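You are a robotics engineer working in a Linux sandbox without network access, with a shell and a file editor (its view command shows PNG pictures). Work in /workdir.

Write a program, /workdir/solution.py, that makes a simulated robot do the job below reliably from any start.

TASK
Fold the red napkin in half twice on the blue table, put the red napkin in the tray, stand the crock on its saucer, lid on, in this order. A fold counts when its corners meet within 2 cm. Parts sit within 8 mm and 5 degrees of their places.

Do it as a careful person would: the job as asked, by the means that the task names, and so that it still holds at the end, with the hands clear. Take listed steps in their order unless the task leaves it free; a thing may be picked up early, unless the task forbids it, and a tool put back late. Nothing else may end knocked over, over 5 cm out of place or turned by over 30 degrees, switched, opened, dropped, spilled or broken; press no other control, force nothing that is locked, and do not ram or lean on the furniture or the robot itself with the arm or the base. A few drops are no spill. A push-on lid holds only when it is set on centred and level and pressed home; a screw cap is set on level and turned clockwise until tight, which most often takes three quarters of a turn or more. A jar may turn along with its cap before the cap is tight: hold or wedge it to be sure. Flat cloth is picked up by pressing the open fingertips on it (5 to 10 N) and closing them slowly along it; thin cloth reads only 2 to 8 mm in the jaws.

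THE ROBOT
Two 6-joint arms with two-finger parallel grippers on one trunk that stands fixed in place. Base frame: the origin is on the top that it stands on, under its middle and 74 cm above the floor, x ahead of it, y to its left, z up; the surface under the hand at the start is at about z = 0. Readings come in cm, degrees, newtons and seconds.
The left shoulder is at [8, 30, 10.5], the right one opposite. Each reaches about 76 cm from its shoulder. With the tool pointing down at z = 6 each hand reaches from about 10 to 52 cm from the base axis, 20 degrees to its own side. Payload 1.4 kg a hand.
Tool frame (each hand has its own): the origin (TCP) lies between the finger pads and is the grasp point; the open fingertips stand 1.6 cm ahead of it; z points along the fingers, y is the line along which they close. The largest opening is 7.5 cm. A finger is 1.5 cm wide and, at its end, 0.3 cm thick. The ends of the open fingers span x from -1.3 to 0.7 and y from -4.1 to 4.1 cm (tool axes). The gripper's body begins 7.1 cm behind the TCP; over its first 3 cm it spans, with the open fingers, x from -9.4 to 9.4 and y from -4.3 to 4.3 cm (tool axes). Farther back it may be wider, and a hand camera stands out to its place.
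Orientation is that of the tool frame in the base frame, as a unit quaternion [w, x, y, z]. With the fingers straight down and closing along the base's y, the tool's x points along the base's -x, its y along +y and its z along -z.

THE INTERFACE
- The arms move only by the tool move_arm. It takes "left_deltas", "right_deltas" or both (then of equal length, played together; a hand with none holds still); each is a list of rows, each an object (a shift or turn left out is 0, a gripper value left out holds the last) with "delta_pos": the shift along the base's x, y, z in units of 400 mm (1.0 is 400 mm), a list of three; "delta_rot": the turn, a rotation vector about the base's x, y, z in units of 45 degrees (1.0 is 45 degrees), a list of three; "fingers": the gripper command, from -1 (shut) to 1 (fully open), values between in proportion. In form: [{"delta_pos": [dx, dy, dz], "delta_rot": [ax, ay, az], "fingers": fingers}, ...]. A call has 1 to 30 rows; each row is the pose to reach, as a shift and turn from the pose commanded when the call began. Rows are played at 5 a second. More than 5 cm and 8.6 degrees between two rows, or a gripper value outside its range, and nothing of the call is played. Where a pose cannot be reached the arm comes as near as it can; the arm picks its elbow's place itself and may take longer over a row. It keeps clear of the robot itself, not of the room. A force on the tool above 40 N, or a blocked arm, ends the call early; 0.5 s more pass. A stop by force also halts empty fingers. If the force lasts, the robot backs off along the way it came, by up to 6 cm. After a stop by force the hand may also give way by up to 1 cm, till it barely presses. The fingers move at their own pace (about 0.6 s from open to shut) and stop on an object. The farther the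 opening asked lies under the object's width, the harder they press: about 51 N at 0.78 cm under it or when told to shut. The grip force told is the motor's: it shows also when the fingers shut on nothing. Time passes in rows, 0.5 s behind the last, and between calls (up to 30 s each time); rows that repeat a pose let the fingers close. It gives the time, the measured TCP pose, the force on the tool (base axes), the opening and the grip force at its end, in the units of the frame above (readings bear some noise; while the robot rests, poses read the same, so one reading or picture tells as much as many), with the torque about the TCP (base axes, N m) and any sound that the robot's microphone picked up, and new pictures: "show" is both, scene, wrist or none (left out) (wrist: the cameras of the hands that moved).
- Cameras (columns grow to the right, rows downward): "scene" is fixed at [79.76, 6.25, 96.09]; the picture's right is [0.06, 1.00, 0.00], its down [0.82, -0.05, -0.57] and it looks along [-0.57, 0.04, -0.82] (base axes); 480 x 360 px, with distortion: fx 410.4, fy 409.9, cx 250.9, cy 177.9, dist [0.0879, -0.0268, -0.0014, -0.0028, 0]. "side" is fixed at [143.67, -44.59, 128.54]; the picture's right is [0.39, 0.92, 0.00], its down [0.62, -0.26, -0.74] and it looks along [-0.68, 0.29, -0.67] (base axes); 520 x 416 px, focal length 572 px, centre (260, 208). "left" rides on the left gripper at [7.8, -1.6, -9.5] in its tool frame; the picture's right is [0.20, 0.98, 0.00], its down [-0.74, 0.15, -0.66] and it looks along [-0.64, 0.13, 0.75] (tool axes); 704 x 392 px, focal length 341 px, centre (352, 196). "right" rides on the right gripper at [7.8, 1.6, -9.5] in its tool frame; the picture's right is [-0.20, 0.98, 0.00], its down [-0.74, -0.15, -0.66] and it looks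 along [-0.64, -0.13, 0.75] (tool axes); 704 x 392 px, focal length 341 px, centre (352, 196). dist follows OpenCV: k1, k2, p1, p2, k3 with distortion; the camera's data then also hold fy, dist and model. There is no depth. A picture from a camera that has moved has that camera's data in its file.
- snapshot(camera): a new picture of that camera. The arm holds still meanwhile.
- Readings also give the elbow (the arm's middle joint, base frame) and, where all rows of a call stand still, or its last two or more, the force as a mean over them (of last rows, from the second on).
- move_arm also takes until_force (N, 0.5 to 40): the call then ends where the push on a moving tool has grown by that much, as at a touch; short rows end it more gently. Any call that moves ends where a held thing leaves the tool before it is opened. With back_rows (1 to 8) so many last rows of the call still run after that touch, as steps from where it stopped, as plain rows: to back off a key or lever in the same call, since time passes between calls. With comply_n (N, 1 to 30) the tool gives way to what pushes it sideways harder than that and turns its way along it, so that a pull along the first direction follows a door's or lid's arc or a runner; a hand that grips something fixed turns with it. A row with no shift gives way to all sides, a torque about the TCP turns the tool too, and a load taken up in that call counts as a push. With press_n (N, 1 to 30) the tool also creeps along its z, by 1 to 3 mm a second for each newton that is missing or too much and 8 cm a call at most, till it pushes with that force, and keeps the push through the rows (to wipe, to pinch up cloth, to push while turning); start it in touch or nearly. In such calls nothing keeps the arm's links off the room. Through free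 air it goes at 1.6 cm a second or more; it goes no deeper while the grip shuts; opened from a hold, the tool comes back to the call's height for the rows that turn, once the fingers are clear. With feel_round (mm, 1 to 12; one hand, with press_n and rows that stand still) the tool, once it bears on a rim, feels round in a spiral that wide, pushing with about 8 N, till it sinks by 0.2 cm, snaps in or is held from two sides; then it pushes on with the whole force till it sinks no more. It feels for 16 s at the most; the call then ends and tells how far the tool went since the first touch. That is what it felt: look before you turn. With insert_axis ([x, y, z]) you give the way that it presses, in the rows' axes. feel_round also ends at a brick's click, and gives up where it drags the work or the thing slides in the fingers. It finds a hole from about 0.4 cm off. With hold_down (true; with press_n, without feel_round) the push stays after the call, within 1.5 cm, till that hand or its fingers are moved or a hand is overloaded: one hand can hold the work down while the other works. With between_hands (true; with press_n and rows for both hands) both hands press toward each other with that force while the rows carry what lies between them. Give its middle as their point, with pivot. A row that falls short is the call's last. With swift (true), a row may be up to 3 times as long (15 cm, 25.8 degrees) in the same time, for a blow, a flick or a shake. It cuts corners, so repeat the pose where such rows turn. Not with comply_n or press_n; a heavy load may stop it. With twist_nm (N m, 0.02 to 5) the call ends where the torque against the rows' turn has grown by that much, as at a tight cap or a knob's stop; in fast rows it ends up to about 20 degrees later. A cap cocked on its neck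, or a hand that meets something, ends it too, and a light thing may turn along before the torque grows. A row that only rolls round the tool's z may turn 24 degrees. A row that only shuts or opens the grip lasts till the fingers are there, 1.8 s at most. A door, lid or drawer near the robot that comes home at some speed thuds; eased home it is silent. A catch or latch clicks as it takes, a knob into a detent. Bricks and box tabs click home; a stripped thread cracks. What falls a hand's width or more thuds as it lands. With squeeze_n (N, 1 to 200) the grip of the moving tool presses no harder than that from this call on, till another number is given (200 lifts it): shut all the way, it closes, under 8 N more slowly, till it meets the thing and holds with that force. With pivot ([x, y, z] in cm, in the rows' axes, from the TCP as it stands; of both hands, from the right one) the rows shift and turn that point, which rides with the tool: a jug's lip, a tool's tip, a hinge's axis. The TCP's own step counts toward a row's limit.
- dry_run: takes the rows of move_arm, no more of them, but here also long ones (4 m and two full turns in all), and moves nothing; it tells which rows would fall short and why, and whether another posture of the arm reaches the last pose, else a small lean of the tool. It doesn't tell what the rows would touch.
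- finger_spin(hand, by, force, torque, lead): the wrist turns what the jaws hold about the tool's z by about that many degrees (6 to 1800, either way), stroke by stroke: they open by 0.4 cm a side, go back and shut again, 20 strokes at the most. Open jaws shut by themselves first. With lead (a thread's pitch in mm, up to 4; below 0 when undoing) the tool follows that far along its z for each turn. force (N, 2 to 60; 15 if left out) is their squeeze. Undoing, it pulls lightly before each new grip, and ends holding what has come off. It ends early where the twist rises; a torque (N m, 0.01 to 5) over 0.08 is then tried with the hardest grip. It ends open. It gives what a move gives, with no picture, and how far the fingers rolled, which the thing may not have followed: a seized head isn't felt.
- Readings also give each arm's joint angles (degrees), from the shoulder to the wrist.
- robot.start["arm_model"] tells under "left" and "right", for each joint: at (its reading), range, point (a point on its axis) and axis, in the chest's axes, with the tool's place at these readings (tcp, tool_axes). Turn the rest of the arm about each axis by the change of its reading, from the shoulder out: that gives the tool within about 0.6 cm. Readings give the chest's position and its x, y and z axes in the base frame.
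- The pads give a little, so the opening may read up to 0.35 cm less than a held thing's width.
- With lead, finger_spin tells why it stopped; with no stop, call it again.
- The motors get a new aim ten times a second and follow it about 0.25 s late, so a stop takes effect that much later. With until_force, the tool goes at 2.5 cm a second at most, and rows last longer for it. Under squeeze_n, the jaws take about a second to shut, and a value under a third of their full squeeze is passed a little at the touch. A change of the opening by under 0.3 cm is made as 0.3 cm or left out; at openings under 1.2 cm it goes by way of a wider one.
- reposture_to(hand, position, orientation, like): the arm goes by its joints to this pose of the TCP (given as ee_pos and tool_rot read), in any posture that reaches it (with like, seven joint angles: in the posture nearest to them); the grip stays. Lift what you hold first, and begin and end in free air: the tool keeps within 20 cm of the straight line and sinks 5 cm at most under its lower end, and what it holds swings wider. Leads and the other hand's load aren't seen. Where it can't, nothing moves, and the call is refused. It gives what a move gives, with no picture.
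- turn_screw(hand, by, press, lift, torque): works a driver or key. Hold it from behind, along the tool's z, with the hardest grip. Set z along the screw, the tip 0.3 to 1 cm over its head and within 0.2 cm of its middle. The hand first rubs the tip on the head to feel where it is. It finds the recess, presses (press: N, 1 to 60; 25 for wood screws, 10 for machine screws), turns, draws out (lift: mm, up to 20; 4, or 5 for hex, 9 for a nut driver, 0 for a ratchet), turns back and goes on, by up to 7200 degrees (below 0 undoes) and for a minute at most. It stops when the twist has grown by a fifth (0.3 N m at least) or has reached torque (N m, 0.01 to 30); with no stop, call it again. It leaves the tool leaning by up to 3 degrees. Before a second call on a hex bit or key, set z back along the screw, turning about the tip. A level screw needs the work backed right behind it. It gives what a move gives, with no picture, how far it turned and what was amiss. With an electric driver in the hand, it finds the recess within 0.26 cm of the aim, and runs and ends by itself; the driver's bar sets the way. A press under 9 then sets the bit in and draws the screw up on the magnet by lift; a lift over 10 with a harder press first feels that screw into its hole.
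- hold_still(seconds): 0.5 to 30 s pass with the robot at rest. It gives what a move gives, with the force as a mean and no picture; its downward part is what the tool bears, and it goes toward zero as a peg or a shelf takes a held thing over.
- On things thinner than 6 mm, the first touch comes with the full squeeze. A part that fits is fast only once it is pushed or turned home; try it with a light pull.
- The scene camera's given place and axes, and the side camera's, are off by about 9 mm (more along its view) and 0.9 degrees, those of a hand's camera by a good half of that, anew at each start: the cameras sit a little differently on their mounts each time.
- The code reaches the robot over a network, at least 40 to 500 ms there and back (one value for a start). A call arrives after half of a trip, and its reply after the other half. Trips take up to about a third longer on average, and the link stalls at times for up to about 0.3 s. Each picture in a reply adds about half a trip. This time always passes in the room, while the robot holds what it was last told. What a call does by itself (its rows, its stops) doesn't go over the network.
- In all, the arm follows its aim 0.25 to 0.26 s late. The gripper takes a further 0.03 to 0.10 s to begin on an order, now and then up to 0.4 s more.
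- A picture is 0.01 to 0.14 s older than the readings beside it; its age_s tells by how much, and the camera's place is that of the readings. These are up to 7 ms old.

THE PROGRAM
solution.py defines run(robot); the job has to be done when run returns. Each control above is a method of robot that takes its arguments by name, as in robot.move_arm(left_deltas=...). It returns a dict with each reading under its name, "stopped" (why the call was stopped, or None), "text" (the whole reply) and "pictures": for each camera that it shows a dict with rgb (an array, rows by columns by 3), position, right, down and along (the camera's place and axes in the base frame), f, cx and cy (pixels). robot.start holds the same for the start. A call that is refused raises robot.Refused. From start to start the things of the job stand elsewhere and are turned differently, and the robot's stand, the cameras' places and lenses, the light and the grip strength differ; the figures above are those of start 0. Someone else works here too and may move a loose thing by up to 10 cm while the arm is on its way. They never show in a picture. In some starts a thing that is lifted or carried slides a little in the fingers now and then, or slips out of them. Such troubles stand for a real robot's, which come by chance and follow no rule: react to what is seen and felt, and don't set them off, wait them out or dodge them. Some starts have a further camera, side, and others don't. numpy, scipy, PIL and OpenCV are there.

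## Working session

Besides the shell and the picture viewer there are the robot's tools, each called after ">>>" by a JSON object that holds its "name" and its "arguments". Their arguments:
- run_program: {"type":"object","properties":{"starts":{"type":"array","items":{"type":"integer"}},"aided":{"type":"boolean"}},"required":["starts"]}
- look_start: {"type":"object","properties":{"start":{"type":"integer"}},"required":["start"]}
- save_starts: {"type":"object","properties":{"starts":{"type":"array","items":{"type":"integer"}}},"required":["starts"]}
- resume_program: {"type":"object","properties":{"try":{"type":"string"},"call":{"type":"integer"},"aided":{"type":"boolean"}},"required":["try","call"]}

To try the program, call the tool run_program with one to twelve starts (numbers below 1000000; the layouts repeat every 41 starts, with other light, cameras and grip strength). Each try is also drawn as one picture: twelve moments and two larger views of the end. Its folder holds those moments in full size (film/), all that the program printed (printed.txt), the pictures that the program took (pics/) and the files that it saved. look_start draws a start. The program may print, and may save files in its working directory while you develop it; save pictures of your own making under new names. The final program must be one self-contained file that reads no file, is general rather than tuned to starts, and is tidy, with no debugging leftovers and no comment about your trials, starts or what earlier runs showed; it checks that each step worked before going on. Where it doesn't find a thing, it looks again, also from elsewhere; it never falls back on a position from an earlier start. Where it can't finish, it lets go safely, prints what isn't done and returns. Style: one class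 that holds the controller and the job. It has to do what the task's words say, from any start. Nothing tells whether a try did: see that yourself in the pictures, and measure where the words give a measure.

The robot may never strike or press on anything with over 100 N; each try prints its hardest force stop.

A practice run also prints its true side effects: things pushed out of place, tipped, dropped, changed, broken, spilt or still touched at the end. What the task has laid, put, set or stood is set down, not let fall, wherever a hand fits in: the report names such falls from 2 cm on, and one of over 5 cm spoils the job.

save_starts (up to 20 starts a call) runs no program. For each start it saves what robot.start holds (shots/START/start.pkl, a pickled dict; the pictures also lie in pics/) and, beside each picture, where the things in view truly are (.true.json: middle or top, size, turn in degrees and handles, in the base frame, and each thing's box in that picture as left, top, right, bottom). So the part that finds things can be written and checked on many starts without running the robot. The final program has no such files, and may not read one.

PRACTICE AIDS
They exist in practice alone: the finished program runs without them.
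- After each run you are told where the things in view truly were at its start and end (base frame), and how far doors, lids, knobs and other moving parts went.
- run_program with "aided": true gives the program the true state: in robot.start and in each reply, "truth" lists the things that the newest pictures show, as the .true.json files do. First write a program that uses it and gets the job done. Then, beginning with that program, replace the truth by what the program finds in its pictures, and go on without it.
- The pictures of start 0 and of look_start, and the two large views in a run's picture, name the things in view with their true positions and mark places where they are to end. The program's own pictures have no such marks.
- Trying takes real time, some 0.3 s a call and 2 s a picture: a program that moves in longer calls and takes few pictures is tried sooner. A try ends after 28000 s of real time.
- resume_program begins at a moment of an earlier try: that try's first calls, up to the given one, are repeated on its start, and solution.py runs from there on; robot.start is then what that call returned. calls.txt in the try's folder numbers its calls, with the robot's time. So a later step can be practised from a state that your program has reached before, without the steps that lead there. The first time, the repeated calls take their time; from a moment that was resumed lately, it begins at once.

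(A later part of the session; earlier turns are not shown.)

```bash
cd /workdir; cat dev/p1_geom.py dev/p2_vision.py dev/p3_cloth.py
```

```text
import math
import cv2
import numpy as np
from scipy import ndimage, optimize
from scipy.spatial.transform import Rotation

HANDS = ("left", "right")
OTHER = {"left": "right", "right": "left"}
MIRROR = {"left": np.ones(6), "right": np.array([-1.0, 1, 1, 1, -1, -1])}
UP = np.array([0.0, 0.0, 1.0])
DOWN = np.diag([-1.0, 1.0, -1.0])
BASE = {"left": np.array([6.0, 30.0]), "right": np.array([6.0, -30.0])}
# Balls that cover the gripper, its camera and its fingers (tool frame: x, y, z, radius).
GRIPPER = np.array([[-4.4, 0, -16.6, 5.5], [-4.4, 0, -10, 5.5], [3, 0, -12, 3], [9, 0, -11.5, 3],
                    [-2, 0, -4.5, 4.5], [0, 0, 0, 1.6]])
APART = 5.5  # least gap between the two arms
POLE = np.array([[0, 0, z, 5.0] for z in range(0, 80, 8)])


def vec(*a):
    return np.array(a, float)


def unit(v):
    v = np.asarray(v, float)
    return v / max(np.linalg.norm(v), 1e-9)


def turn(axis, degrees):
    return Rotation.from_rotvec(unit(axis) * math.radians(degrees)).as_matrix()


def rotvec(R):
    return Rotation.from_matrix(R).as_rotvec(degrees=True)


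def from_quat(q):
    return Rotation.from_quat([q[1], q[2], q[3], q[0]]).as_matrix()


def to_quat(R):
    q = Rotation.from_matrix(R).as_quat()
    return [float(q[3]), float(q[0]), float(q[1]), float(q[2])]


def heading(v):
    return math.degrees(math.atan2(v[1], v[0]))


def wrap(a, period=360.0):
    return (a + period / 2) % period - period / 2


def tool(yaw, lean=0.0, toward=None):
    """Tool frame turned by yaw about the vertical, its fingers leaning toward a heading."""
    toward = math.radians(yaw if toward is None else toward)
    return turn([math.sin(toward), -math.cos(toward), 0], lean) @ turn(UP, yaw) @ DOWN


def joints(hand, p, R):
    """Base, shoulder, elbow, wrist pitch, wrist yaw and roll angles of a tool pose, or None."""
    x, z = R[:, 0], R[:, 2]
    w = p - 4.4 * x - 16.63 * z
    az = math.atan2(w[1] - BASE[hand][1], w[0] - BASE[hand][0])
    rad, lat = vec(math.cos(az), math.sin(az), 0), vec(-math.sin(az), math.cos(az), 0)
    pitch = math.atan2(z @ rad, z[2]) % (2 * math.pi)
    r = math.hypot(*(w[:2] - BASE[hand])) - 2.0 - 7.4 * math.sin(pitch)
    h = w[2] - 10.5 - 7.4 * math.cos(pitch)
    c = (r * r + h * h - 26.4 ** 2 - 25.22 ** 2) / (2 * 26.4 * 25.22)
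    if abs(c) >= 1:
        return None
    bend = math.acos(c)
    shoulder = math.atan2(r, h) - math.atan2(25.22 * math.sin(bend), 26.4 + 25.22 * math.cos(bend))
    elbow = bend + math.radians(13.76)
    x0 = math.cos(pitch) * rad - math.sin(pitch) * UP
    roll = math.atan2(x @ np.cross(z, x0), x @ x0)
    return np.degrees([az, shoulder, elbow, pitch - shoulder - elbow, math.asin(np.clip(z @ lat, -1, 1)), roll])


def forward(hand, q):
    """Tool pose at the angles that joints() gives."""
    az, shoulder, elbow, wrist, side, roll = np.radians(q)
    rad, lat = vec(math.cos(az), math.sin(az), 0), vec(-math.sin(az), math.cos(az), 0)
    link = lambda a: math.sin(a) * rad + math.cos(a) * UP
    pitch = shoulder + elbow + wrist
    w = vec(*BASE[hand], 10.5) + 2 * rad + 26.4 * link(shoulder)
    w = w + 25.22 * link(shoulder + elbow - math.radians(13.76)) + 7.4 * link(pitch)
    z = math.cos(side) * link(pitch) + math.sin(side) * lat
    x0 = link(pitch + math.pi / 2)
    x = math.cos(roll) * x0 + math.sin(roll) * np.cross(z, x0)
    return w + 4.4 * x + 16.63 * z, np.column_stack([x, np.cross(z, x), z])


def slack(q):
    """Degrees between joint angles and their nearest limit."""
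    return min(140 - abs(q[0]), q[1] + 35, 112 - q[1], q[2] - 30, 170 - q[2],
               87 - abs(q[3]), 85 - abs(q[4]), 117 - abs(q[5]))


def body(hand, q):
    """The arm as balls: rows of x, y, z and radius."""
    az, shoulder, elbow = np.radians(q[:3])
    rad = vec(math.cos(az), math.sin(az), 0)
    link = lambda a: math.sin(a) * rad + math.cos(a) * UP
    s = vec(*BASE[hand], 10.5) + 2 * rad
    e = s + 26.4 * link(shoulder)
    w = e + 25.22 * link(shoulder + elbow - math.radians(13.76))
    p, R = forward(hand, q)
    arm = [s, (s + e) / 2, e, (2 * e + w) / 3, (e + 2 * w) / 3, w]
    return np.vstack([np.c_[arm, np.full(6, 5.5)], np.c_[p + GRIPPER[:, :3] @ R.T, GRIPPER[:, 3]]])


def gap(a, b):
    """Least distance between two sets of balls."""
    return (np.linalg.norm(a[:, None, :3] - b[None, :, :3], axis=2) - a[:, None, 3] - b[None, :, 3]).min()


def unhindered(hand, q):
    """Whether the arm, in this posture, keeps off its own base and the robot's pole."""
    balls = body(hand, q)
    return gap(balls[7:], np.vstack([balls[:2], [*BASE[hand], 4, 5]])) > -0.7 and gap(balls[2:], POLE) > 3.5


# ---------------------------------------------------------------- cameras and colours

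CAMERA_AT = {"left": vec(7.83, -1.6, -9.5), "right": vec(7.83, 1.6, -9.5)}
CAMERA_AXES = {"left": np.array([[0.203, 0.979, 0], [-0.739, 0.153, -0.656], [-0.642, 0.133, 0.755]]),
               "right": np.array([[-0.203, 0.979, 0], [-0.739, -0.153, -0.656], [-0.642, -0.133, 0.755]])}
HAND_LENS = {"f": 340.7, "fy": 340.7, "cx": 352.0, "cy": 196.0, "dist": None}
FINGER = np.array([[0.6, 0, 1.7], [0.6, 0.4, 1.7], [-0.7, 0, 1.7], [0.6, 2.9, -5.9], [0.6, 0, -7.1],
                   [0.6, 2.9, -7.1], [-7, 0, -7.1], [-7, 2.9, -7.1]])


def project(view, points):
    """Pixels and depths of points."""
    d = (np.asarray(points, float) - view["at"]) @ view["axes"].T
    depth = d[..., 2]
    x, y = d[..., 0] / np.maximum(depth, 0.5), d[..., 1] / np.maximum(depth, 0.5)
    if view["dist"] is not None:
        k1, k2, p1, p2, k3 = view["dist"]
        r2 = np.minimum(x * x + y * y, 1.5)
        k = 1 + r2 * (k1 + r2 * (k2 + r2 * k3))
        x, y = x * k + 2 * p1 * x * y + p2 * (r2 + 2 * x * x), y * k + p1 * (r2 + 2 * y * y) + 2 * p2 * x * y
    return np.stack([view["cx"] + view["f"] * x, view["cy"] + view["fy"] * y], -1), depth


def sample(image, uv, fill=0):
    uv = np.clip(np.asarray(uv, np.float32) - 0.5, -9, 9999)
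    if uv.ndim == 2:
        return sample(image, uv[None] + 0.5, fill)[0]
    return cv2.remap(image, uv[..., 0], uv[..., 1], cv2.INTER_LINEAR, borderValue=(fill,) * 4)


def plane(origin, step, shape, z):
    """Points of a level grid; rows run along x and columns along y."""
    i, j = np.indices(shape)
    return np.dstack([origin[0] + i * step, origin[1] + j * step, np.full(shape, float(z))])


def unhidden(at, axes, width, margin):
    """Pixels of a hand camera (placed in the tool frame) that the fingers leave free."""
    free = np.ones((392, 704), np.uint8)
    for side in (-1, 1):
        uv = project(dict(HAND_LENS, at=at, axes=axes), (FINGER + [0, width / 2, 0]) * [1, side, 1])[0]
        cv2.fillConvexPoly(free, cv2.convexHull(uv.astype(np.int32)), 0)
    free[335:, 150:570] = 0
    return cv2.erode(free, np.ones((2 * margin + 1,) * 2, np.uint8))


def tints(rgb):
    """Log red/green, log blue/green and log brightness, each relative to the blue table."""
    im = cv2.GaussianBlur(rgb.astype(np.float32), (0, 0), 0.6) + 4
    log = np.log(im)
    t = np.dstack([log[..., 0] - log[..., 1], log[..., 2] - log[..., 1], log[..., 1]])
    coarse = t[::3, ::3]
    blue = (coarse[..., 1] - coarse[..., 0] > 0.08) & (coarse[..., 2] > 4.0)
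    table = np.median(coarse[blue], axis=0) if blue.sum() > 200 else vec(-0.16, 0.07, 4.66)
    return t - table.astype(np.float32)


def step_up(x, lo, hi):
    return np.clip((x - lo) / (hi - lo), 0, 1)


def materials(t):
    """How much each pixel looks like each material."""
    a, b, light = t[..., 0], t[..., 1], t[..., 2]
    redness, warmth = a + 1.3 * b, a - b
    lit = step_up(light, -1.5, -1.1)
    return {"table": step_up(-warmth, -0.22, -0.12) * step_up(light, -0.9, -0.6),
            "clay": step_up(a, 0.45, 0.58) * step_up(-b, 0.28, 0.38) * step_up(-redness, -0.45, -0.3) * lit,
            "rust": step_up(a, 0.32, 0.45) * step_up(-b, 0.15, 0.25) * step_up(-redness, -0.5, -0.35) * lit,
            "wood": step_up(-b, 0.3, 0.4) * step_up(a, 0.24, 0.3) * step_up(-a, -0.6, -0.5) * step_up(light, -0.8, -0.5),
            "cream": step_up(-b, 0.08, 0.15) * step_up(b, -0.42, -0.35) * step_up(-a, -0.36, -0.3) * step_up(light, -0.1, 0.15),
            "glaze": step_up(-b, 0.15, 0.22) * step_up(b, -0.48, -0.4) * step_up(-a, -0.42, -0.35) * lit,
            "red": step_up(redness, 0.25, 0.45) * step_up(a, 0.45, 0.6) * lit}


# ---------------------------------------------------------------- the tray and the crockery

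RIMS = {"saucer": (7.0, 1.5), "lid": (5.4, 1.2), "crock": (5.3, 6.3)}  # radius and height of the outline
TRAY = (12.5, 2.0)  # mean half side and height of its rim
STUFF = {"saucer": "cream", "lid": "clay", "crock": "clay", "tray": "wood"}
MAP_ORIGIN, MAP_STEP, MAP_SHAPE = (-12.0, -100.0), 0.5, (200, 400)


def outline(name, place):
    """Points round a thing's rim, anticlockwise; place is x, y and, of the tray, its turn and excess length."""
    if name in RIMS:
        r, z = RIMS[name]
        a = np.linspace(0, 2 * np.pi, 48, endpoint=False)
        return np.c_[place[0] + r * np.cos(a), place[1] + r * np.sin(a), np.full(48, z)]
    s = np.linspace(-0.85, 0.85, 16)
    one = np.ones(16)
    rim = np.vstack([np.c_[one, s], np.c_[-s, one], np.c_[-one, -s], np.c_[s, -one]])
    rim = rim * (TRAY[0] + vec(1, -1) * place[3])
    return np.c_[rim, np.full(64, TRAY[1])] @ turn(UP, place[2]).T + vec(place[0], place[1], 0)


def overhead(view, kinds, z):
    """Material maps of a picture, drawn on the level at height z; zero where it shows nothing."""
    points = plane(MAP_ORIGIN, MAP_STEP, MAP_SHAPE, z)
    uv, depth = project(view, points)
    steep = (view["at"][2] - z) / np.linalg.norm(points - view["at"], axis=2)
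    seen = sample(view["free"].astype(np.float32), uv) * (depth > 3) * (steep > 0.35)
    return [(sample(view["is"][k], uv) * seen).astype(np.float32) for k in kinds]


def band(image, inner, outer):
    r = np.hypot(*(np.indices((41, 41)) - 20.0)) * MAP_STEP
    kernel = ((r >= inner) & (r <= outer)).astype(np.float32)
    return cv2.filter2D(image, -1, kernel / kernel.sum(), borderType=cv2.BORDER_CONSTANT)


def likeness(view, name):
    """Map of how well the picture shows the thing at each place, from 0 to 1."""
    if name == "crock":
        glaze, rust, table = overhead(view, ("glaze", "rust", "table"), 6.3)
        fit = np.clip(band(glaze - table - rust, 0, 4), 0, 1) * np.minimum(1, 3 * band(rust, 4.4, 6.2))
        return np.clip(fit, 0, 1) * np.clip(2.5 * band(table, 6.5, 8.5), 0, 1)
    if name == "napkin":
        red, table = overhead(view, ("red", "table"), 2)
        return np.clip(4 * band(red, 0, 6), 0, 1) * np.clip(1 - band(table, 0, 4), 0, 1)
    stuff, table = overhead(view, (STUFF[name], "table"), 1.5)
    if name == "tray":
        return np.clip(band(stuff - 2 * table, 0, 10), 0, 1)
    r = RIMS[name][0]
    return np.clip(band(stuff - table, 0, r - 0.5), 0, 1) * np.clip(1.3 * band(table - stuff, r + 0.8, r + 2.5), 0, 1)


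def spot(views, name, taken=()):
    """Where the pictures best agree on a thing, or None."""
    maps = [likeness(v, name) for v in views]
    xy = plane(MAP_ORIGIN, MAP_STEP, MAP_SHAPE, 0)[..., :2]
    total = cv2.GaussianBlur(sum(cv2.dilate(m, np.ones((7, 7))) ** 2 for m in maps), (0, 0), 3)
    for place, radius in taken:
        total[np.linalg.norm(xy - place[:2], axis=2) < radius] = 0
    peak = xy[np.unravel_index(total.argmax(), total.shape)]
    weight = sum(m ** 3 for m in maps) * (np.linalg.norm(xy - peak, axis=2) < (8 if name == "tray" else 4))
    if total.max() < 0.15 or weight.sum() <= 0:
        return None
    place = (xy * weight[..., None]).sum((0, 1)) / weight.sum()
    return tray_turn(views, place) if name == "tray" else place


def tray_turn(views, near):
    """The tray's middle and turn, from a rough middle."""
    evidence = sum(w - t for w, t in (overhead(v, ("wood", "table"), 1.5) for v in views))
    i, j = np.round((near - MAP_ORIGIN) / MAP_STEP).astype(int)
    patch = np.tanh(np.pad(evidence, 50)[i:i + 101, j:j + 101])
    grid = (np.indices((69, 69)) - 34.0).transpose(1, 2, 0) * MAP_STEP
    best = (-np.inf,)
    for angle in range(-45, 45, 3):
        inside = np.abs(grid @ turn(UP, angle)[:2, :2]).max(2) < TRAY[0]
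        fit = cv2.matchTemplate(patch, inside.astype(np.float32), cv2.TM_CCORR)
        shift = np.array(np.unravel_index(fit.argmax(), fit.shape)) - 16
        best = max(best, (fit.max(), *(MAP_ORIGIN + (np.array([i, j]) + shift) * MAP_STEP), angle))
    return vec(*best[1:], 0)


def rim_edges(view, name, place, reach):
    """Rim points that the picture shows against the table: their indices, pixels and normals."""
    rim = outline(name, place)
    uv, depth = project(view, rim)
    along = project(view, rim + 0.01 * (np.roll(rim, -1, 0) - np.roll(rim, 1, 0)))[0] - uv
    if name == "tray":
        along = project(view, rim + 0.01 * np.repeat(rim[1::16] - rim[::16], 16, axis=0))[0] - uv
    normal = np.c_[-along[:, 1], along[:, 0]] / (np.linalg.norm(along, axis=1)[:, None] + 1e-9)
    offsets = np.arange(-reach - 4, reach + 4.1, 0.5)
    line = uv[:, None] + normal[:, None] * offsets[:, None]
    warm, free = sample(view["warm"], line), sample(view["free"], line)
    stuff, table = sample(view["is"][STUFF[name]], line), sample(view["is"]["table"], line)
    inner = np.maximum(stuff[:, 2:-14], stuff[:, 5:-11])
    outer = np.maximum(table[:, 16:], warm[:, 16:] < -2)
    drop = (warm[:, 6:-10] - warm[:, 10:-6]) * (inner > 0.4) * (outer > 0.4) * free[:, 16:] * free[:, :-16]
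    rows = np.arange(len(rim))
    k = np.clip(drop.argmax(1), 1, drop.shape[1] - 2)
    a, m, b = drop[rows, k - 1], drop[rows, k], drop[rows, k + 1]
    found = uv + normal * (offsets[8 + k] + 0.5 * np.clip(0.5 * (a - b) / (a - 2 * m + b - 1e-6), -0.5, 0.5))[:, None]
    # On the near side the wall under the rim would be taken for it.
    outward = rim - vec(place[0], place[1], rim[0, 2])
    sight = view["at"] - rim
    facing = (outward * sight).sum(1) / np.linalg.norm(outward, axis=1) / sight[:, 2]
    limit = {"crock": 0.05, "tray": 0.3}.get(name, 1.5)
    good = (m > 7) & (depth > 4) & (facing < limit) & (sight[:, 2] > 0.4 * np.linalg.norm(sight, axis=1))
    return rows[good], found[good], normal[good]


def fingertips(view):
    """Pixels of the two open fingertips in a hand picture, where they stand out."""
    grey = cv2.GaussianBlur(view["rgb"].max(2), (0, 0), 0.8).astype(np.float32)
    camera = dict(HAND_LENS, at=CAMERA_AT[view["name"]], axes=CAMERA_AXES[view["name"]])
    found = {}
    for side in (-1, 1):
        u, v = project(camera, tip_point(side, view["width"]))[0].astype(int)
        patch = grey[v - 42:v + 75, u - 55:u + 55]
        dark = np.percentile(patch[-25:], 15)
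        level = min(dark + 28, (dark + np.percentile(patch[:40], 30)) / 2)
        count, labels = cv2.connectedComponents((patch < level).astype(np.uint8))
        if not labels[-1].any() or level < dark + 14:
            continue
        rows, cols = np.nonzero(labels == np.bincount(labels[-1][labels[-1] > 0]).argmax())
        top = rows.min()
        if top > 2 and (rows == top + 6).sum() < 18 and 10 < (rows == top + 25).sum() < 42:
            found[side] = vec(cols[rows < top + 3].mean() + u - 54.5, top + v - 42)
    return found


def tip_point(side, width):
    return vec(0.5, side * (width / 2 + 0.22), 1.63)


# ---------------------------------------------------------------- the napkin

SIDE = 30.0
CELL, CELLS = 0.25, 320  # the grid on which the napkin is mapped


def table_top(views):
    """Mask of the blue table on the coarse map."""
    votes = sum(overhead(v, ("table",), 0)[0] * (1 if v["name"] in HANDS else 0.2) for v in views)
    blue = cv2.morphologyEx((votes > 0.9).astype(np.uint8), cv2.MORPH_OPEN, np.ones((9, 9), np.uint8))
    count, labels, stats, _ = cv2.connectedComponentsWithStats(blue)
    cells = np.argwhere(labels == 1 + stats[1:, cv2.CC_STAT_AREA].argmax())[:, ::-1]
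    return cv2.fillConvexPoly(np.zeros_like(blue), cv2.convexHull(cells.astype(np.int32)), 1)


def distance_to(name, place, xy):
    """Level distance from points to a rigid thing; negative inside it."""
    if name in RIMS:
        return np.linalg.norm(xy - place[:2], axis=-1) - RIMS[name][0]
    local = np.abs((xy - place[:2]) @ turn(UP, place[2])[:2, :2]) - TRAY[0] - vec(1, -1) * place[3]
    return np.linalg.norm(np.maximum(local, 0), axis=-1) + np.minimum(local.max(-1), 0)


def cloth_evidence(view, points, hidden):
    """For a grid of points: how well the picture shows them, and whether as napkin or as bare table."""
    uv, depth = project(view, points)
    sight = view["at"] - points
    far = np.linalg.norm(sight, axis=2)
    t = sample(view["tints"], uv)
    seen = (sample(view["free"], uv) > 0) & (depth > 3) & (sight[..., 2] > 0.45 * far)
    for x, y, z, radius in hidden:
        along = np.clip(((vec(x, y, z) - points) * sight).sum(2) / far ** 2, 0, 1)
        seen &= np.linalg.norm(points + along[..., None] * sight - vec(x, y, z), axis=2) > radius
    warmth = t[..., 0] - t[..., 1]
    red = (sample(view["is"]["red"], uv) > 0.5) & seen
    red = cv2.morphologyEx(red.astype(np.uint8), cv2.MORPH_OPEN, np.ones((2, 2), np.uint8))
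    near_red = cv2.distanceTransform(1 - red, cv2.DIST_L2, 3) * CELL < 2.4
    cloth = seen & near_red & (warmth > 0.22) & (t[..., 2] > -1.5)
    bare = seen & ~cloth & (t[..., 2] > -1.0)
    quality = view["f"] / far * (sight[..., 2] / far) ** 2
    return quality * cloth, quality * bare


class Silhouette:
    """The napkin as it lies, seen from above."""

    def __init__(self, middle):
        self.points = plane(middle[:2] - CELL * CELLS / 2, CELL, (CELLS, CELLS), 0.3)
        self.xy = self.points[..., :2]
        self.cloth, self.bare = np.zeros((2, CELLS, CELLS))
        self.mask = np.zeros((CELLS, CELLS), bool)

    def add(self, view, hidden):
        cloth, bare = cloth_evidence(view, self.points, hidden)
        self.cloth, self.bare = np.maximum(self.cloth, cloth), np.maximum(self.bare, bare)
        mask = cv2.morphologyEx((self.cloth > self.bare).astype(np.uint8), cv2.MORPH_CLOSE, np.ones((3, 3), np.uint8))
        mask = cv2.morphologyEx(ndimage.binary_fill_holes(mask).astype(np.uint8), cv2.MORPH_OPEN, np.ones((3, 3), np.uint8))
        count, labels, stats, _ = cv2.connectedComponentsWithStats(cv2.dilate(mask, np.ones((7, 7), np.uint8)))
        if count > 1:
            self.mask = (labels == 1 + stats[1:, cv2.CC_STAT_AREA].argmax()) & (mask > 0)

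    def area(self):
        return self.mask.sum() * CELL ** 2

    def cells(self):
        return self.xy[self.mask]

    def doubtful(self, quality):
        """Points along the outline that no picture has shown well."""
        edge = cv2.morphologyEx(self.mask.astype(np.uint8), cv2.MORPH_GRADIENT, np.ones((7, 7), np.uint8)) > 0
        return self.points[edge & (np.maximum(self.cloth, self.bare) < quality)]

    def inward(self, point, radius=4.0):
        """The way from a point of the outline into the cloth."""
        cells = self.cells()
        return unit(cells[np.linalg.norm(cells - point, axis=1) < radius].mean(0) - point)

    def outline(self):
        contours = cv2.findContours(self.mask.astype(np.uint8), cv2.RETR_EXTERNAL, cv2.CHAIN_APPROX_NONE)[0]
        return self.xy[0, 0] + CELL * np.vstack(contours)[:, 0, ::-1]

    def corners(self):
        """The corners of the four straight sides that fit the outline, in order round it."""
        rim = self.outline()
        box = cv2.boxPoints(cv2.minAreaRect(rim.astype(np.float32))).astype(float)
        for reach in (2.5, 1.2, 0.7):
            lines = []
            for a, b in zip(box, np.roll(box, -1, 0)):
                along = unit(b - a)
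                s, off = (rim - a) @ along, (rim - a) @ (-along[1], along[0])
                used = (s > 1) & (s < np.linalg.norm(b - a) - 1) & (np.abs(off) < reach)
                if used.sum() > 12:
                    fit = cv2.fitLine(rim[used].astype(np.float32), cv2.DIST_L1, 0, 0.01, 0.01)[:, 0].astype(float)
                    along, a = fit[:2], fit[2:]
                normal = vec(-along[1], along[0])
                normal *= np.sign(normal @ (a - box.mean(0)))
                lines.append([*normal, normal @ a + CELL / 2])
            lines = np.array(lines)
            box = np.array([np.linalg.solve(lines[[k - 1, k], :2], lines[[k - 1, k], 2]) for k in range(4)])
        return box
```

```bash
cd /workdir; cat dev/p4_base.py dev/p5_spread.py
```

```text
# ---------------------------------------------------------------- controller and job

class Unfinished(Exception):
    """A step of the job could not be done."""


REST = {"left": vec(20, -15, 65, 80, 0, 0), "right": vec(-20, -15, 65, 80, 0, 0)}
HOME = joints("left", vec(39, 30, 11), DOWN)  # the posture at which the tool's place reads true
SPREAD = np.r_[0.4, 0.4, 0.4, 2.3, 1.3, 2.2, np.full(3, 0.38), np.full(3, 0.35), np.full(3, 0.17)]


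class Job:
    def __init__(self, robot):
        self.robot = robot
        self.state = robot.start
        self.errors = {h: np.zeros(15) for h in HANDS}
        self.errors.update(scene=np.zeros(6), side=np.zeros(6))
        self.aim = {h: self.reading(h) for h in HANDS}
        self.jaws = {h: 7.5 for h in HANDS}
        self.places = {}
        self.lookouts = {}

    # ------------------------------------------------------------ moving

    def reading(self, hand):
        return vec(*self.state[hand + "_ee_pos"]), from_quat(self.state[hand + "_tool_rot"])

    def angles(self, hand):
        return joints(hand, *self.reading(hand))

    def pose(self, hand):
        return self.true(hand, self.angles(hand))

    def shift(self, hand, e):
        return forward(hand, HOME)[0] - forward(hand, HOME + e[:6])[0] + e[12:]

    def true(self, hand, q, errors=None):
        """Where the tool truly is at these readings; the errors are of joints, camera mount and tool."""
        e = self.errors[hand] if errors is None else errors
        p, R = forward(hand, q + e[:6])
        return p + self.shift(hand, e), R

    def width(self, hand):
        return self.state[hand + "_width"]

    def command(self, hand, p, R):
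        """Joint readings that truly put the tool at p, turned as nearly to R as the arm reaches."""
        offsets = self.errors[hand][:6]
        p = p - self.shift(hand, self.errors[hand])
        axis = np.cross(vec(*(p[:2] - BASE[hand]), 0), UP)
        for extra in sorted(np.arange(-50, 125, 1.5), key=abs):
            leaning = turn(axis, extra) @ R
            q = joints(hand, p, leaning)
            for _ in range(3):
                if q is not None and abs(q[5]) > 113:
                    leaning = turn(leaning[:, 2], math.copysign(112, q[5]) - q[5]) @ leaning
                    q = joints(hand, p, leaning)
            if q is not None and slack(q - offsets) > 0 and unhindered(hand, q):
                return q - offsets
        raise Unfinished("a place is out of reach")

    def play(self, tracks, jaws=None, rest=0, **options):
        """Send each hand through its joint angles, a row each; jaws gives openings in cm, one or one a row."""
        count = max(len(t) for t in tracks.values()) + rest
        for first in range(0, count, 30):
            rows = {}
            for hand, track in tracks.items():
                p0, R0 = self.aim[hand]
                opening = np.broadcast_to((jaws or {}).get(hand, self.jaws[hand]), count)
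                rows[hand + "_deltas"] = []
                for k in range(first, min(count, first + 30)):
                    p, R = self.aim[hand] = forward(hand, track[min(k, len(track) - 1)])
                    self.jaws[hand] = float(opening[k])
                    rows[hand + "_deltas"].append({"delta_pos": ((p - p0) / 40).tolist(),
                                                   "delta_rot": (rotvec(R @ R0.T) / 45).tolist(),
                                                   "fingers": min(1.0, self.jaws[hand] / 3.75 - 1)})
            self.state = self.robot.move_arm(**rows, **options)
            if self.state["stopped"] or "out of reach" in self.state["text"]:
                for hand in tracks:
                    self.aim[hand] = self.reading(hand)
                return False
        return True

    def thin(self, routes, step):
        """Rows along finely sampled joint routes, none longer than step cm or the matching turn."""
        lengths = []
        for hand, route in routes.items():
            poses = [forward(hand, q) for q in route]
            lengths.append([max(np.linalg.norm(b[0] - a[0]) / step,
                                np.linalg.norm(rotvec(b[1] @ a[1].T)) / max(7.5, 1.65 * step))
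                            for a, b in zip(poses, poses[1:])])
        way = np.r_[0, np.cumsum(np.max(lengths, axis=0) + 1e-6)]
        marks = np.linspace(0, way[-1], math.ceil(way[-1]) + 1)[1:]
        return {h: np.array([np.interp(marks, way, j) for j in np.transpose(r)]).T for h, r in routes.items()}

    def aimed(self, hand):
        return joints(hand, *self.aim[hand])

    def swing(self, goals, jaws=None, step=8.0, **options):
        """Go by the joints to these angles, with empty hands or in free air."""
        routes = {}
        for hand, goal in goals.items():
            route = np.linspace(self.aimed(hand), goal, 21)
            floor = min(forward(hand, route[0])[0][2], forward(hand, goal)[0][2], 14)
            for q in route[1:-1]:
                while forward(hand, q)[0][2] < floor and q[1] > -30:
                    q[1] -= 1
            routes[hand] = route
        return self.play(self.thin(routes, step), jaws, swift=step > 4.6, **options)

    def glide(self, ways, jaws=None, step=4.0, **options):
        """Take each hand in straight lines through its list of true poses."""
        routes = {}
        for hand, way in ways.items():
            way = [self.true(hand, self.aimed(hand))] + list(way)
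            route = [self.aimed(hand)]
            for (p0, R0), (p1, R1) in zip(way, way[1:]):
                spin = rotvec(R1 @ R0.T)
                for s in np.linspace(0, 1, 9)[1:]:
                    R = Rotation.from_rotvec(spin * s, degrees=True).as_matrix() @ R0
                    route.append(self.command(hand, p0 + (p1 - p0) * s, R))
            routes[hand] = route
        return self.play(self.thin(routes, step), jaws, **options)

    def settle(self, goals, within=0.15, tries=3):
        """Take out what the soft joints lag behind these true poses."""
        for _ in range(tries):
            tracks = {}
            for hand, (p, R) in goals.items():
                if np.linalg.norm(self.pose(hand)[0] - p) > within:
                    tracks[hand] = [self.aimed(hand) + np.clip(self.command(hand, p, R) - self.angles(hand), -2, 2)]
                    tracks[hand][0][3] = min(tracks[hand][0][3], 87.0)
            if not tracks or not self.play(tracks):
                break

    def hold(self, jaws, rows=1, **options):
        return self.play({h: [self.aimed(h)] * rows for h in jaws}, jaws, **options)

    # ------------------------------------------------------------ seeing

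    def placed(self, view, errors=None):
        """The view with its camera where it truly was."""
        e = self.errors[view["name"]] if errors is None else errors
        if view["name"] in HANDS:
            p, R = self.true(view["name"], view["q"], e)
            at, axes = self.mount(view["name"], e)
            return dict(view, at=p + R @ at, axes=axes @ R.T)
        spin = Rotation.from_rotvec(e[3:], degrees=True).as_matrix()
        return dict(view, at=view["given"][0] + e[:3], axes=view["given"][1] @ spin.T)

    def mount(self, hand, errors=None):
        e = self.errors[hand] if errors is None else errors
        return CAMERA_AT[hand] + e[6:9], CAMERA_AXES[hand] @ Rotation.from_rotvec(e[9:12], degrees=True).as_matrix().T

    def view(self, name, picture):
        rgb = np.asarray(picture["rgb"])
        smooth = cv2.GaussianBlur(rgb.astype(np.float32), (0, 0), 0.8)
        view = {"name": name, "rgb": rgb, "f": picture["f"], "fy": picture.get("fy", picture["f"]),
                "cx": picture["cx"], "cy": picture["cy"], "dist": picture.get("dist"),
                "given": (vec(*picture["position"]), np.array([picture["right"], picture["down"], picture["along"]])),
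                "tints": tints(rgb), "warm": smooth[..., 0] - smooth[..., 2], "free": np.ones(rgb.shape[:2], np.uint8)}
        view["is"] = materials(view["tints"])
        if name in HANDS:
            view["q"], view["width"] = self.angles(name), self.width(name)
            view["free"] = unhidden(*self.mount(name), view["width"], 7 if self.errors[name].any() else 20)
        return self.placed(view)

    def look(self, name):
        return self.view(name, self.robot.snapshot(camera=name)["pictures"][name])

    def lookout_table(self, hand):
        """Random postures at base angle 0 from which the hand camera looks downward."""
        if hand not in self.lookouts:
            rng = np.random.default_rng(0)
            rows = []
            for q in rng.uniform([0, -28, 32, 55, -55, -112], [0, 65, 125, 82, 55, 112], (4000, 6)):
                p, R = forward(hand, q)
                at, axes = p + R @ CAMERA_AT[hand], CAMERA_AXES[hand] @ R.T
                if p[2] > 13 and at[2] > 17 and axes[2, 2] < -0.45 and p[0] > 16:
                    rows.append((q, at - vec(*BASE[hand], 0), axes, p[2]))
            self.lookouts[hand] = [np.array(column) for column in zip(*rows)]
        return self.lookouts[hand]

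    def lookout(self, hand, points, width, unlike=(), other=None, above=13):
        """Joint angles from which the hand camera shows these points best."""
        qs, at, axes, height = self.lookout_table(hand)
        free = unhidden(*self.mount(hand), width, 18)
        free[:14], free[-14:], free[:, :14], free[:, -14:] = 0, 0, 0, 0
        local = points[::1 + len(points) // 24] - vec(*BASE[hand], 0)
        ranked = []
        for az in np.clip(heading(local.mean(0)) + np.arange(-30, 31, 10), -95, 95):
            sight = (local @ turn(UP, az))[None] - at[:, None]
            d = sight @ axes.transpose(0, 2, 1)
            uv = (vec(352, 196) + 340.7 * d[..., :2] / np.maximum(d[..., 2:], 0.5)).astype(int)
            seen = free[np.clip(uv[..., 1], 0, 391), np.clip(uv[..., 0], 0, 703)]
            far = np.linalg.norm(sight, axis=2)
            merit = (seen * np.minimum(1, 30 / far) * (sight[..., 2] / far) ** 2).mean(1) * seen.mean(1) ** 2
            q = qs + vec(az, 0, 0, 0, 0, 0)
            score = merit * np.exp(-np.abs(q - self.aimed(hand)).max(1) / 400) * (height > above)
            for used in unlike:
                score = score * step_up(np.abs(q - used).max(1), 0, 110)
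            ranked += [(score[i], q[i]) for i in np.argsort(-score)[:40]]
        others = body(OTHER[hand], self.aimed(OTHER[hand]) if other is None else other)
        for score, q in sorted(ranked, key=lambda r: -r[0]):
            way = np.linspace(q, self.aimed(hand), 7)[:5]
            if all(gap(body(hand, on_way), others) > APART + 1 and unhindered(hand, on_way) for on_way in way):
                return q - self.errors[hand][:6]
        return REST[hand]

    # ------------------------------------------------------------ finding the things, and the arms' errors

    def visit(self, goals, width=7.5):
        """Pictures from the hand cameras at these joint angles."""
        self.swing(goals, {h: width for h in goals}, step=9.0, rest=1)
        return [self.look(h) for h in goals]

    def find_things(self, views):
        taken = []
        for name, room in (("tray", 15), ("saucer", 8), ("lid", 7), ("crock", 7), ("napkin", 0)):
            self.places[name] = spot(views, name, taken)
            if self.places[name] is not None:
                taken.append((self.places[name], room))
        return len(taken) == 5

    def survey(self):
        """Find every thing, and fit the errors of joints and cameras to the things' outlines."""
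        views = [self.view(n, p) for n, p in self.state["pictures"].items()]
        self.glide({h: [(self.pose(h)[0] + 5 * UP, turn(self.pose(h)[1][:, 1], -15) @ self.pose(h)[1])] for h in HANDS})
        sweep = [(-10, -28, -105), (30, 28, 105), (70, -28, -105), (-30, 28, 105), (20, 0, 0), (85, 28, 105)]
        for k, (az, side, roll) in enumerate(sweep):
            views += self.visit({h: vec(az, -10, 65, 82, side, roll) * MIRROR[h] for h in HANDS})
            if k in (1, 2):
                views += [self.look(n) for n in ("scene", "side") if n in self.robot.start["pictures"]]
            if k and self.find_things(views):
                break
        else:
            raise Unfinished("not found: " + ", ".join(n for n, p in self.places.items() if p is None))
        self.calibrate(views, (30, 14, 7))
        used = {h: [v["q"] for v in views if v["name"] == h] for h in HANDS}
        for k in range(4):
            goals = {}
            for hand in HANDS:
                near = sorted(STUFF, key=lambda n: np.linalg.norm(self.places[n][:2] - BASE[hand]))
                near = [n for n in near if np.linalg.norm(self.places[n][:2] - BASE[hand]) < 48] or near[:1]
                name = near[k % len(near)]
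                goals[hand] = self.lookout(hand, outline(name, self.places[name])[::4], 7.5, used[hand][1:],
                                           goals.get(OTHER[hand], REST[OTHER[hand]]))
                used[hand].append(goals[hand])
            views += self.visit(goals)
        self.calibrate(views, (14, 7, 4))
        self.top = table_top([self.placed(v) for v in views])

    def calibrate(self, views, reaches):
        """Least squares over the errors of arms and cameras and the places of the rigid things."""
        names = list(self.errors) + list(STUFF)
        value = lambda n: self.errors[n] if n in self.errors else self.places[n]
        ends = np.cumsum([len(value(n)) for n in names])
        part = {n: np.arange(end - len(value(n)), end) for n, end in zip(names, ends)}
        x = np.concatenate([value(n) for n in names])
        mean, spread = x.copy(), np.full(len(x), 3.0)
        for n in self.errors:
            mean[part[n]], spread[part[n]] = 0, SPREAD if n in HANDS else 0.6
        tips = {(h, side): [] for h in HANDS for side in (-1, 1)}
        for view in views:
            if view["name"] in HANDS and view["width"] > 7.3:
                for side, uv in view.setdefault("tips", fingertips(view)).items():
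                    tips[view["name"], side].append(uv)

        def tip_misfit(hand, side, uv):
            def misfit(x):
                at, axes = self.mount(hand, x[part[hand]])
                return (project(dict(HAND_LENS, at=at, axes=axes), tip_point(side, 7.5))[0] - uv) / 1.2
            return misfit, part[hand][6:12], 99.0, 1.0

        def rim_misfit(view, reach):
            now = self.placed(view, x[part[view["name"]]])
            seen = {n: rim_edges(now, n, x[part[n]], reach if view["name"] in HANDS else reach / 2) for n in STUFF}
            seen = {n: s for n, s in seen.items() if len(s[0]) > 7}

            def misfit(x):
                now = self.placed(view, x[part[view["name"]]])
                return np.concatenate([((project(now, outline(n, x[part[n]])[k])[0] - uv) * normal).sum(1)
                                       for n, (k, uv, normal) in seen.items()])
            count = sum(len(s[0]) for s in seen.values())
            noise = 1.5 if view["name"] in HANDS else 0.7
            return misfit, np.concatenate([part[n] for n in [view["name"], *seen]]), reach / 3, \
                min(1, 10 / count) / noise ** 2 if count else 0

        for reach in reaches:
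            terms = [tip_misfit(h, side, np.median(uv, axis=0)) for (h, side), uv in tips.items() if uv]
            terms += [t for t in (rim_misfit(v, reach) for v in views) if t[3]]
            slopes = [np.transpose([(f(x + 0.01 * (np.arange(len(x)) == i)) - f(x)) * 100 for i in used])
                      for f, used, _, _ in terms]
            for _ in range(6):
                H, g = np.diag(spread ** -2), (x - mean) / spread ** 2
                for (f, used, scale, weight), J in zip(terms, slopes):
                    r = f(x)
                    w = weight / (1 + (r / scale) ** 2)
                    H[np.ix_(used, used)] += J.T @ (J * w[:, None])
                    g[used] += J.T @ (w * r)
                x = x - np.linalg.solve(H, g)
        for n in names:
            value(n)[:] = x[part[n]]

    # ------------------------------------------------------------ handling cloth

    def clearance(self, xy):
        """Level distance from points to the nearest rigid thing or part of the robot's stand."""
        gaps = [distance_to(n, self.places[n], xy) for n in STUFF] + [np.linalg.norm(xy, axis=-1) - 6]
        gaps += [np.linalg.norm(np.maximum(np.abs(xy - BASE[h]) - (4.5, 10), 0), axis=-1) for h in HANDS]
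        return np.min(gaps, axis=0)

    def plan_zone(self):
        """Choose the square of the table on which to lay the napkin out."""
        xy = plane(MAP_ORIGIN, MAP_STEP, MAP_SHAPE, 0)[..., :2]
        room = np.minimum(self.clearance(xy), cv2.distanceTransform(self.top, cv2.DIST_L2, 3) * MAP_STEP + 1)
        room = np.where(self.top, room, -5).astype(np.float32)
        grid = (np.indices((87, 87)) - 43.0).transpose(1, 2, 0) * MAP_STEP
        best = (-np.inf,)
        for angle in range(-50, 51, 5):
            axes = turn(UP, angle)[:2, :2]
            score = np.minimum(cv2.erode(room, (np.abs(grid @ axes).max(2) <= SIDE / 2).astype(np.uint8)), 4)
            for hand, side in zip(HANDS, (1, -1)):
                near, far = (np.linalg.norm(xy + axes @ (u, 14 * side) - BASE[hand], axis=2) for u in (-14, 6))
                score = score - 0.05 * np.maximum(far - 42, 0) - 0.6 * np.maximum(np.maximum(near, far) - 60, 0)
                score = score - 0.25 * np.maximum(19 - near, 0)
                score = score - 0.3 * np.maximum(19 - np.linalg.norm(xy + axes @ (-14, 14 * side), axis=2), 0)
            best = max(best, (score.max() - abs(angle) / 15, *xy[np.unravel_index(score.argmax(), score.shape)], angle))
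        self.middle, self.axes = vec(*best[1:3], 0), turn(UP, best[3])
        self.near = min(HANDS, key=lambda h: np.linalg.norm(self.middle[:2] - BASE[h]))
        self.far = OTHER[self.near]

    def at(self, ahead, aside, z, hand):
        """A point given from the middle of that square; aside counts toward this hand's side."""
        return self.middle + self.axes @ vec(ahead, aside if hand == "left" else -aside, z)

    def hidden(self, camera):
        """Balls of the arms that stand between a camera and the table."""
        return [ball for h in HANDS for ball in body(h, self.angles(h) + self.errors[h][:6])[:6 if h == camera else None]
                if h != camera or ball[2] < 15]

    def map_napkin(self, hands, guess, matters=None, above=13):
        """Picture the napkin with these free hands until its outline is known where it matters."""
        shape = Silhouette(self.middle)
        used = {h: [] for h in hands}
        wanted = guess
        for k in range(4):
            hand = hands[k % len(hands)]
            used[hand].append(self.lookout(hand, wanted, 0.0, used[hand], above=above))
            shape.add(self.visit({hand: used[hand][-1]}, 0.0)[0], self.hidden(hand))
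            if k == 0:
                shape.add(self.look("scene"), self.hidden("scene"))
            wanted = shape.doubtful(3.2) if shape.area() > 20 else guess
            if matters:
                wanted = wanted[matters(wanted[:, :2])]
            if len(wanted) < 40:
                break
        return shape

    def stance(self, hand, point, across, opening, other=None, keen=1.0):
        """The tool's turn for a pinch at a point, closing as nearly along a direction as it can; or None."""
        others = body(OTHER[hand], self.aimed(OTHER[hand]) if other is None else other)
        crockery = np.array([[*self.places["crock"], 2, 6.5], [*self.places["lid"], 0, 4.5]])
        radial = heading(point - BASE[hand])
        options = []
        for yaw in wrap(heading(across) + 90 + np.arange(0, 360, 10) - radial):
            for lean in range(-30, 41, 5):
                R = tool(radial + yaw, lean)
                fingers = point + np.outer((-1, 1), R[:2, 1]) * opening / 2
                cost = keen * abs(wrap(radial + yaw - heading(across) - 90, 180)) / 20 + abs(lean) / 15 + abs(yaw) / 100
                options.append((cost + 5 * max(0, 1.2 - self.clearance(fingers).min()), R))
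        for cost, R in sorted(options, key=lambda o: o[0]):
            qs = [joints(hand, vec(*point, z) - 1.6 * R[:, 2] - self.shift(hand, self.errors[hand]), R) for z in (-1, 4)]
            if all(q is not None and slack(q - self.errors[hand][:6]) > 1 and unhindered(hand, q) for q in qs):
                balls = body(hand, qs[0])
                if gap(balls, others) > APART and gap(balls[6:-1], crockery) > 0.5:
                    return R
        return None

    def nudge(self, shifts, jaws=None):
        """Shift the hands' aims, keeping what settle() has made up for."""
        ways = {}
        for hand, shift in shifts.items():
            p, R = self.true(hand, self.aimed(hand))
            ways[hand] = [(p + shift, R)]
        return self.glide(ways, jaws, step=2.5)

    def tip(self, hand):
        p, R = self.pose(hand)
        return p + 1.6 * R[:, 2]

    def pinch(self, grips, opening, press=0.9):
        """Press the open fingertips on the cloth at each hand's point and turn, and shut them slowly."""
        above = lambda z: {h: (vec(*xy, z) - 1.6 * R[:, 2], R) for h, (xy, R) in grips.items()}
        self.swing({h: self.command(h, *pose) for h, pose in above(9).items()}, {h: opening for h in grips})
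        self.glide({h: [pose] for h, pose in above(1.5).items()}, step=3.0)
        self.settle(above(1.5), within=0.35, tries=1)
        self.nudge({h: -(self.tip(h)[2] + press) * UP for h in grips})
        self.pressed = {h: (self.tip(h), self.state[h + "_force"]) for h in grips}
        widths = np.r_[np.linspace(opening, 1.3, math.ceil((opening - 1.3) / 1.5) + 1)[1:], 0]
        self.hold({h: widths for h in grips}, len(widths))
        spots = {h: self.tip(h) for h in grips}
        self.nudge({h: (3 + press) * UP for h in grips})
        return spots

    def holds(self, hand):
        return self.width(hand) > 0.04

    def let_go(self, hands, opening=4.0):
        self.hold({h: opening for h in hands})
        self.glide({h: [(self.pose(h)[0] + max(3, 10 - self.pose(h)[0][2]) * UP, self.pose(h)[1])] for h in hands})

    def carry(self, ways, turns, step=4.0, rest=0):
        """Take the fingertips through these points, the tools turned as given where they reach so."""
        poses = {}
        for hand, way in ways.items():
            Rs = [self.true(hand, self.command(hand, p + 1.5 * UP, turns[hand]))[1] for p in way]
            poses[hand] = [(p - 1.6 * R[:, 2], R) for p, R in zip(way, Rs)]
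        return self.glide(poses, step=step, rest=rest)

    def radial(self, hand, p, lean=15):
        return tool(heading(p[:2] - BASE[hand]), lean)

    def take(self, hand, shape, point, inset, opening):
        """Pinch the napkin just inside a point of its outline; where it is held, or None."""
        inward = shape.inward(point)
        point = point + inset * inward
        R = self.stance(hand, point, inward, opening)
        if R is None:
            return None
        spot = self.pinch({hand: (point, R)}, opening)[hand]
        return spot if self.holds(hand) else None

    def stretch(self, middle, turns, span):
        """Draw the hands apart until the cloth between them is taut; the span at which it is."""
        pair = lambda s: {h: [middle + self.axes[:, 1] * side * s / 2] for h, side in zip(HANDS, (1, -1))}
        while span < 44:
            self.carry(pair(span), turns, rest=1)
            got = (self.tip("left") - self.tip("right")) @ self.axes[:, 1]
            self.log("   stretch", span, round(got, 1), [self.state[h + "_force"] for h in HANDS], [self.width(h) for h in HANDS])
            if span - got > 2.5 or not all(map(self.holds, HANDS)):
                break
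            span += 4.5
        return got
```

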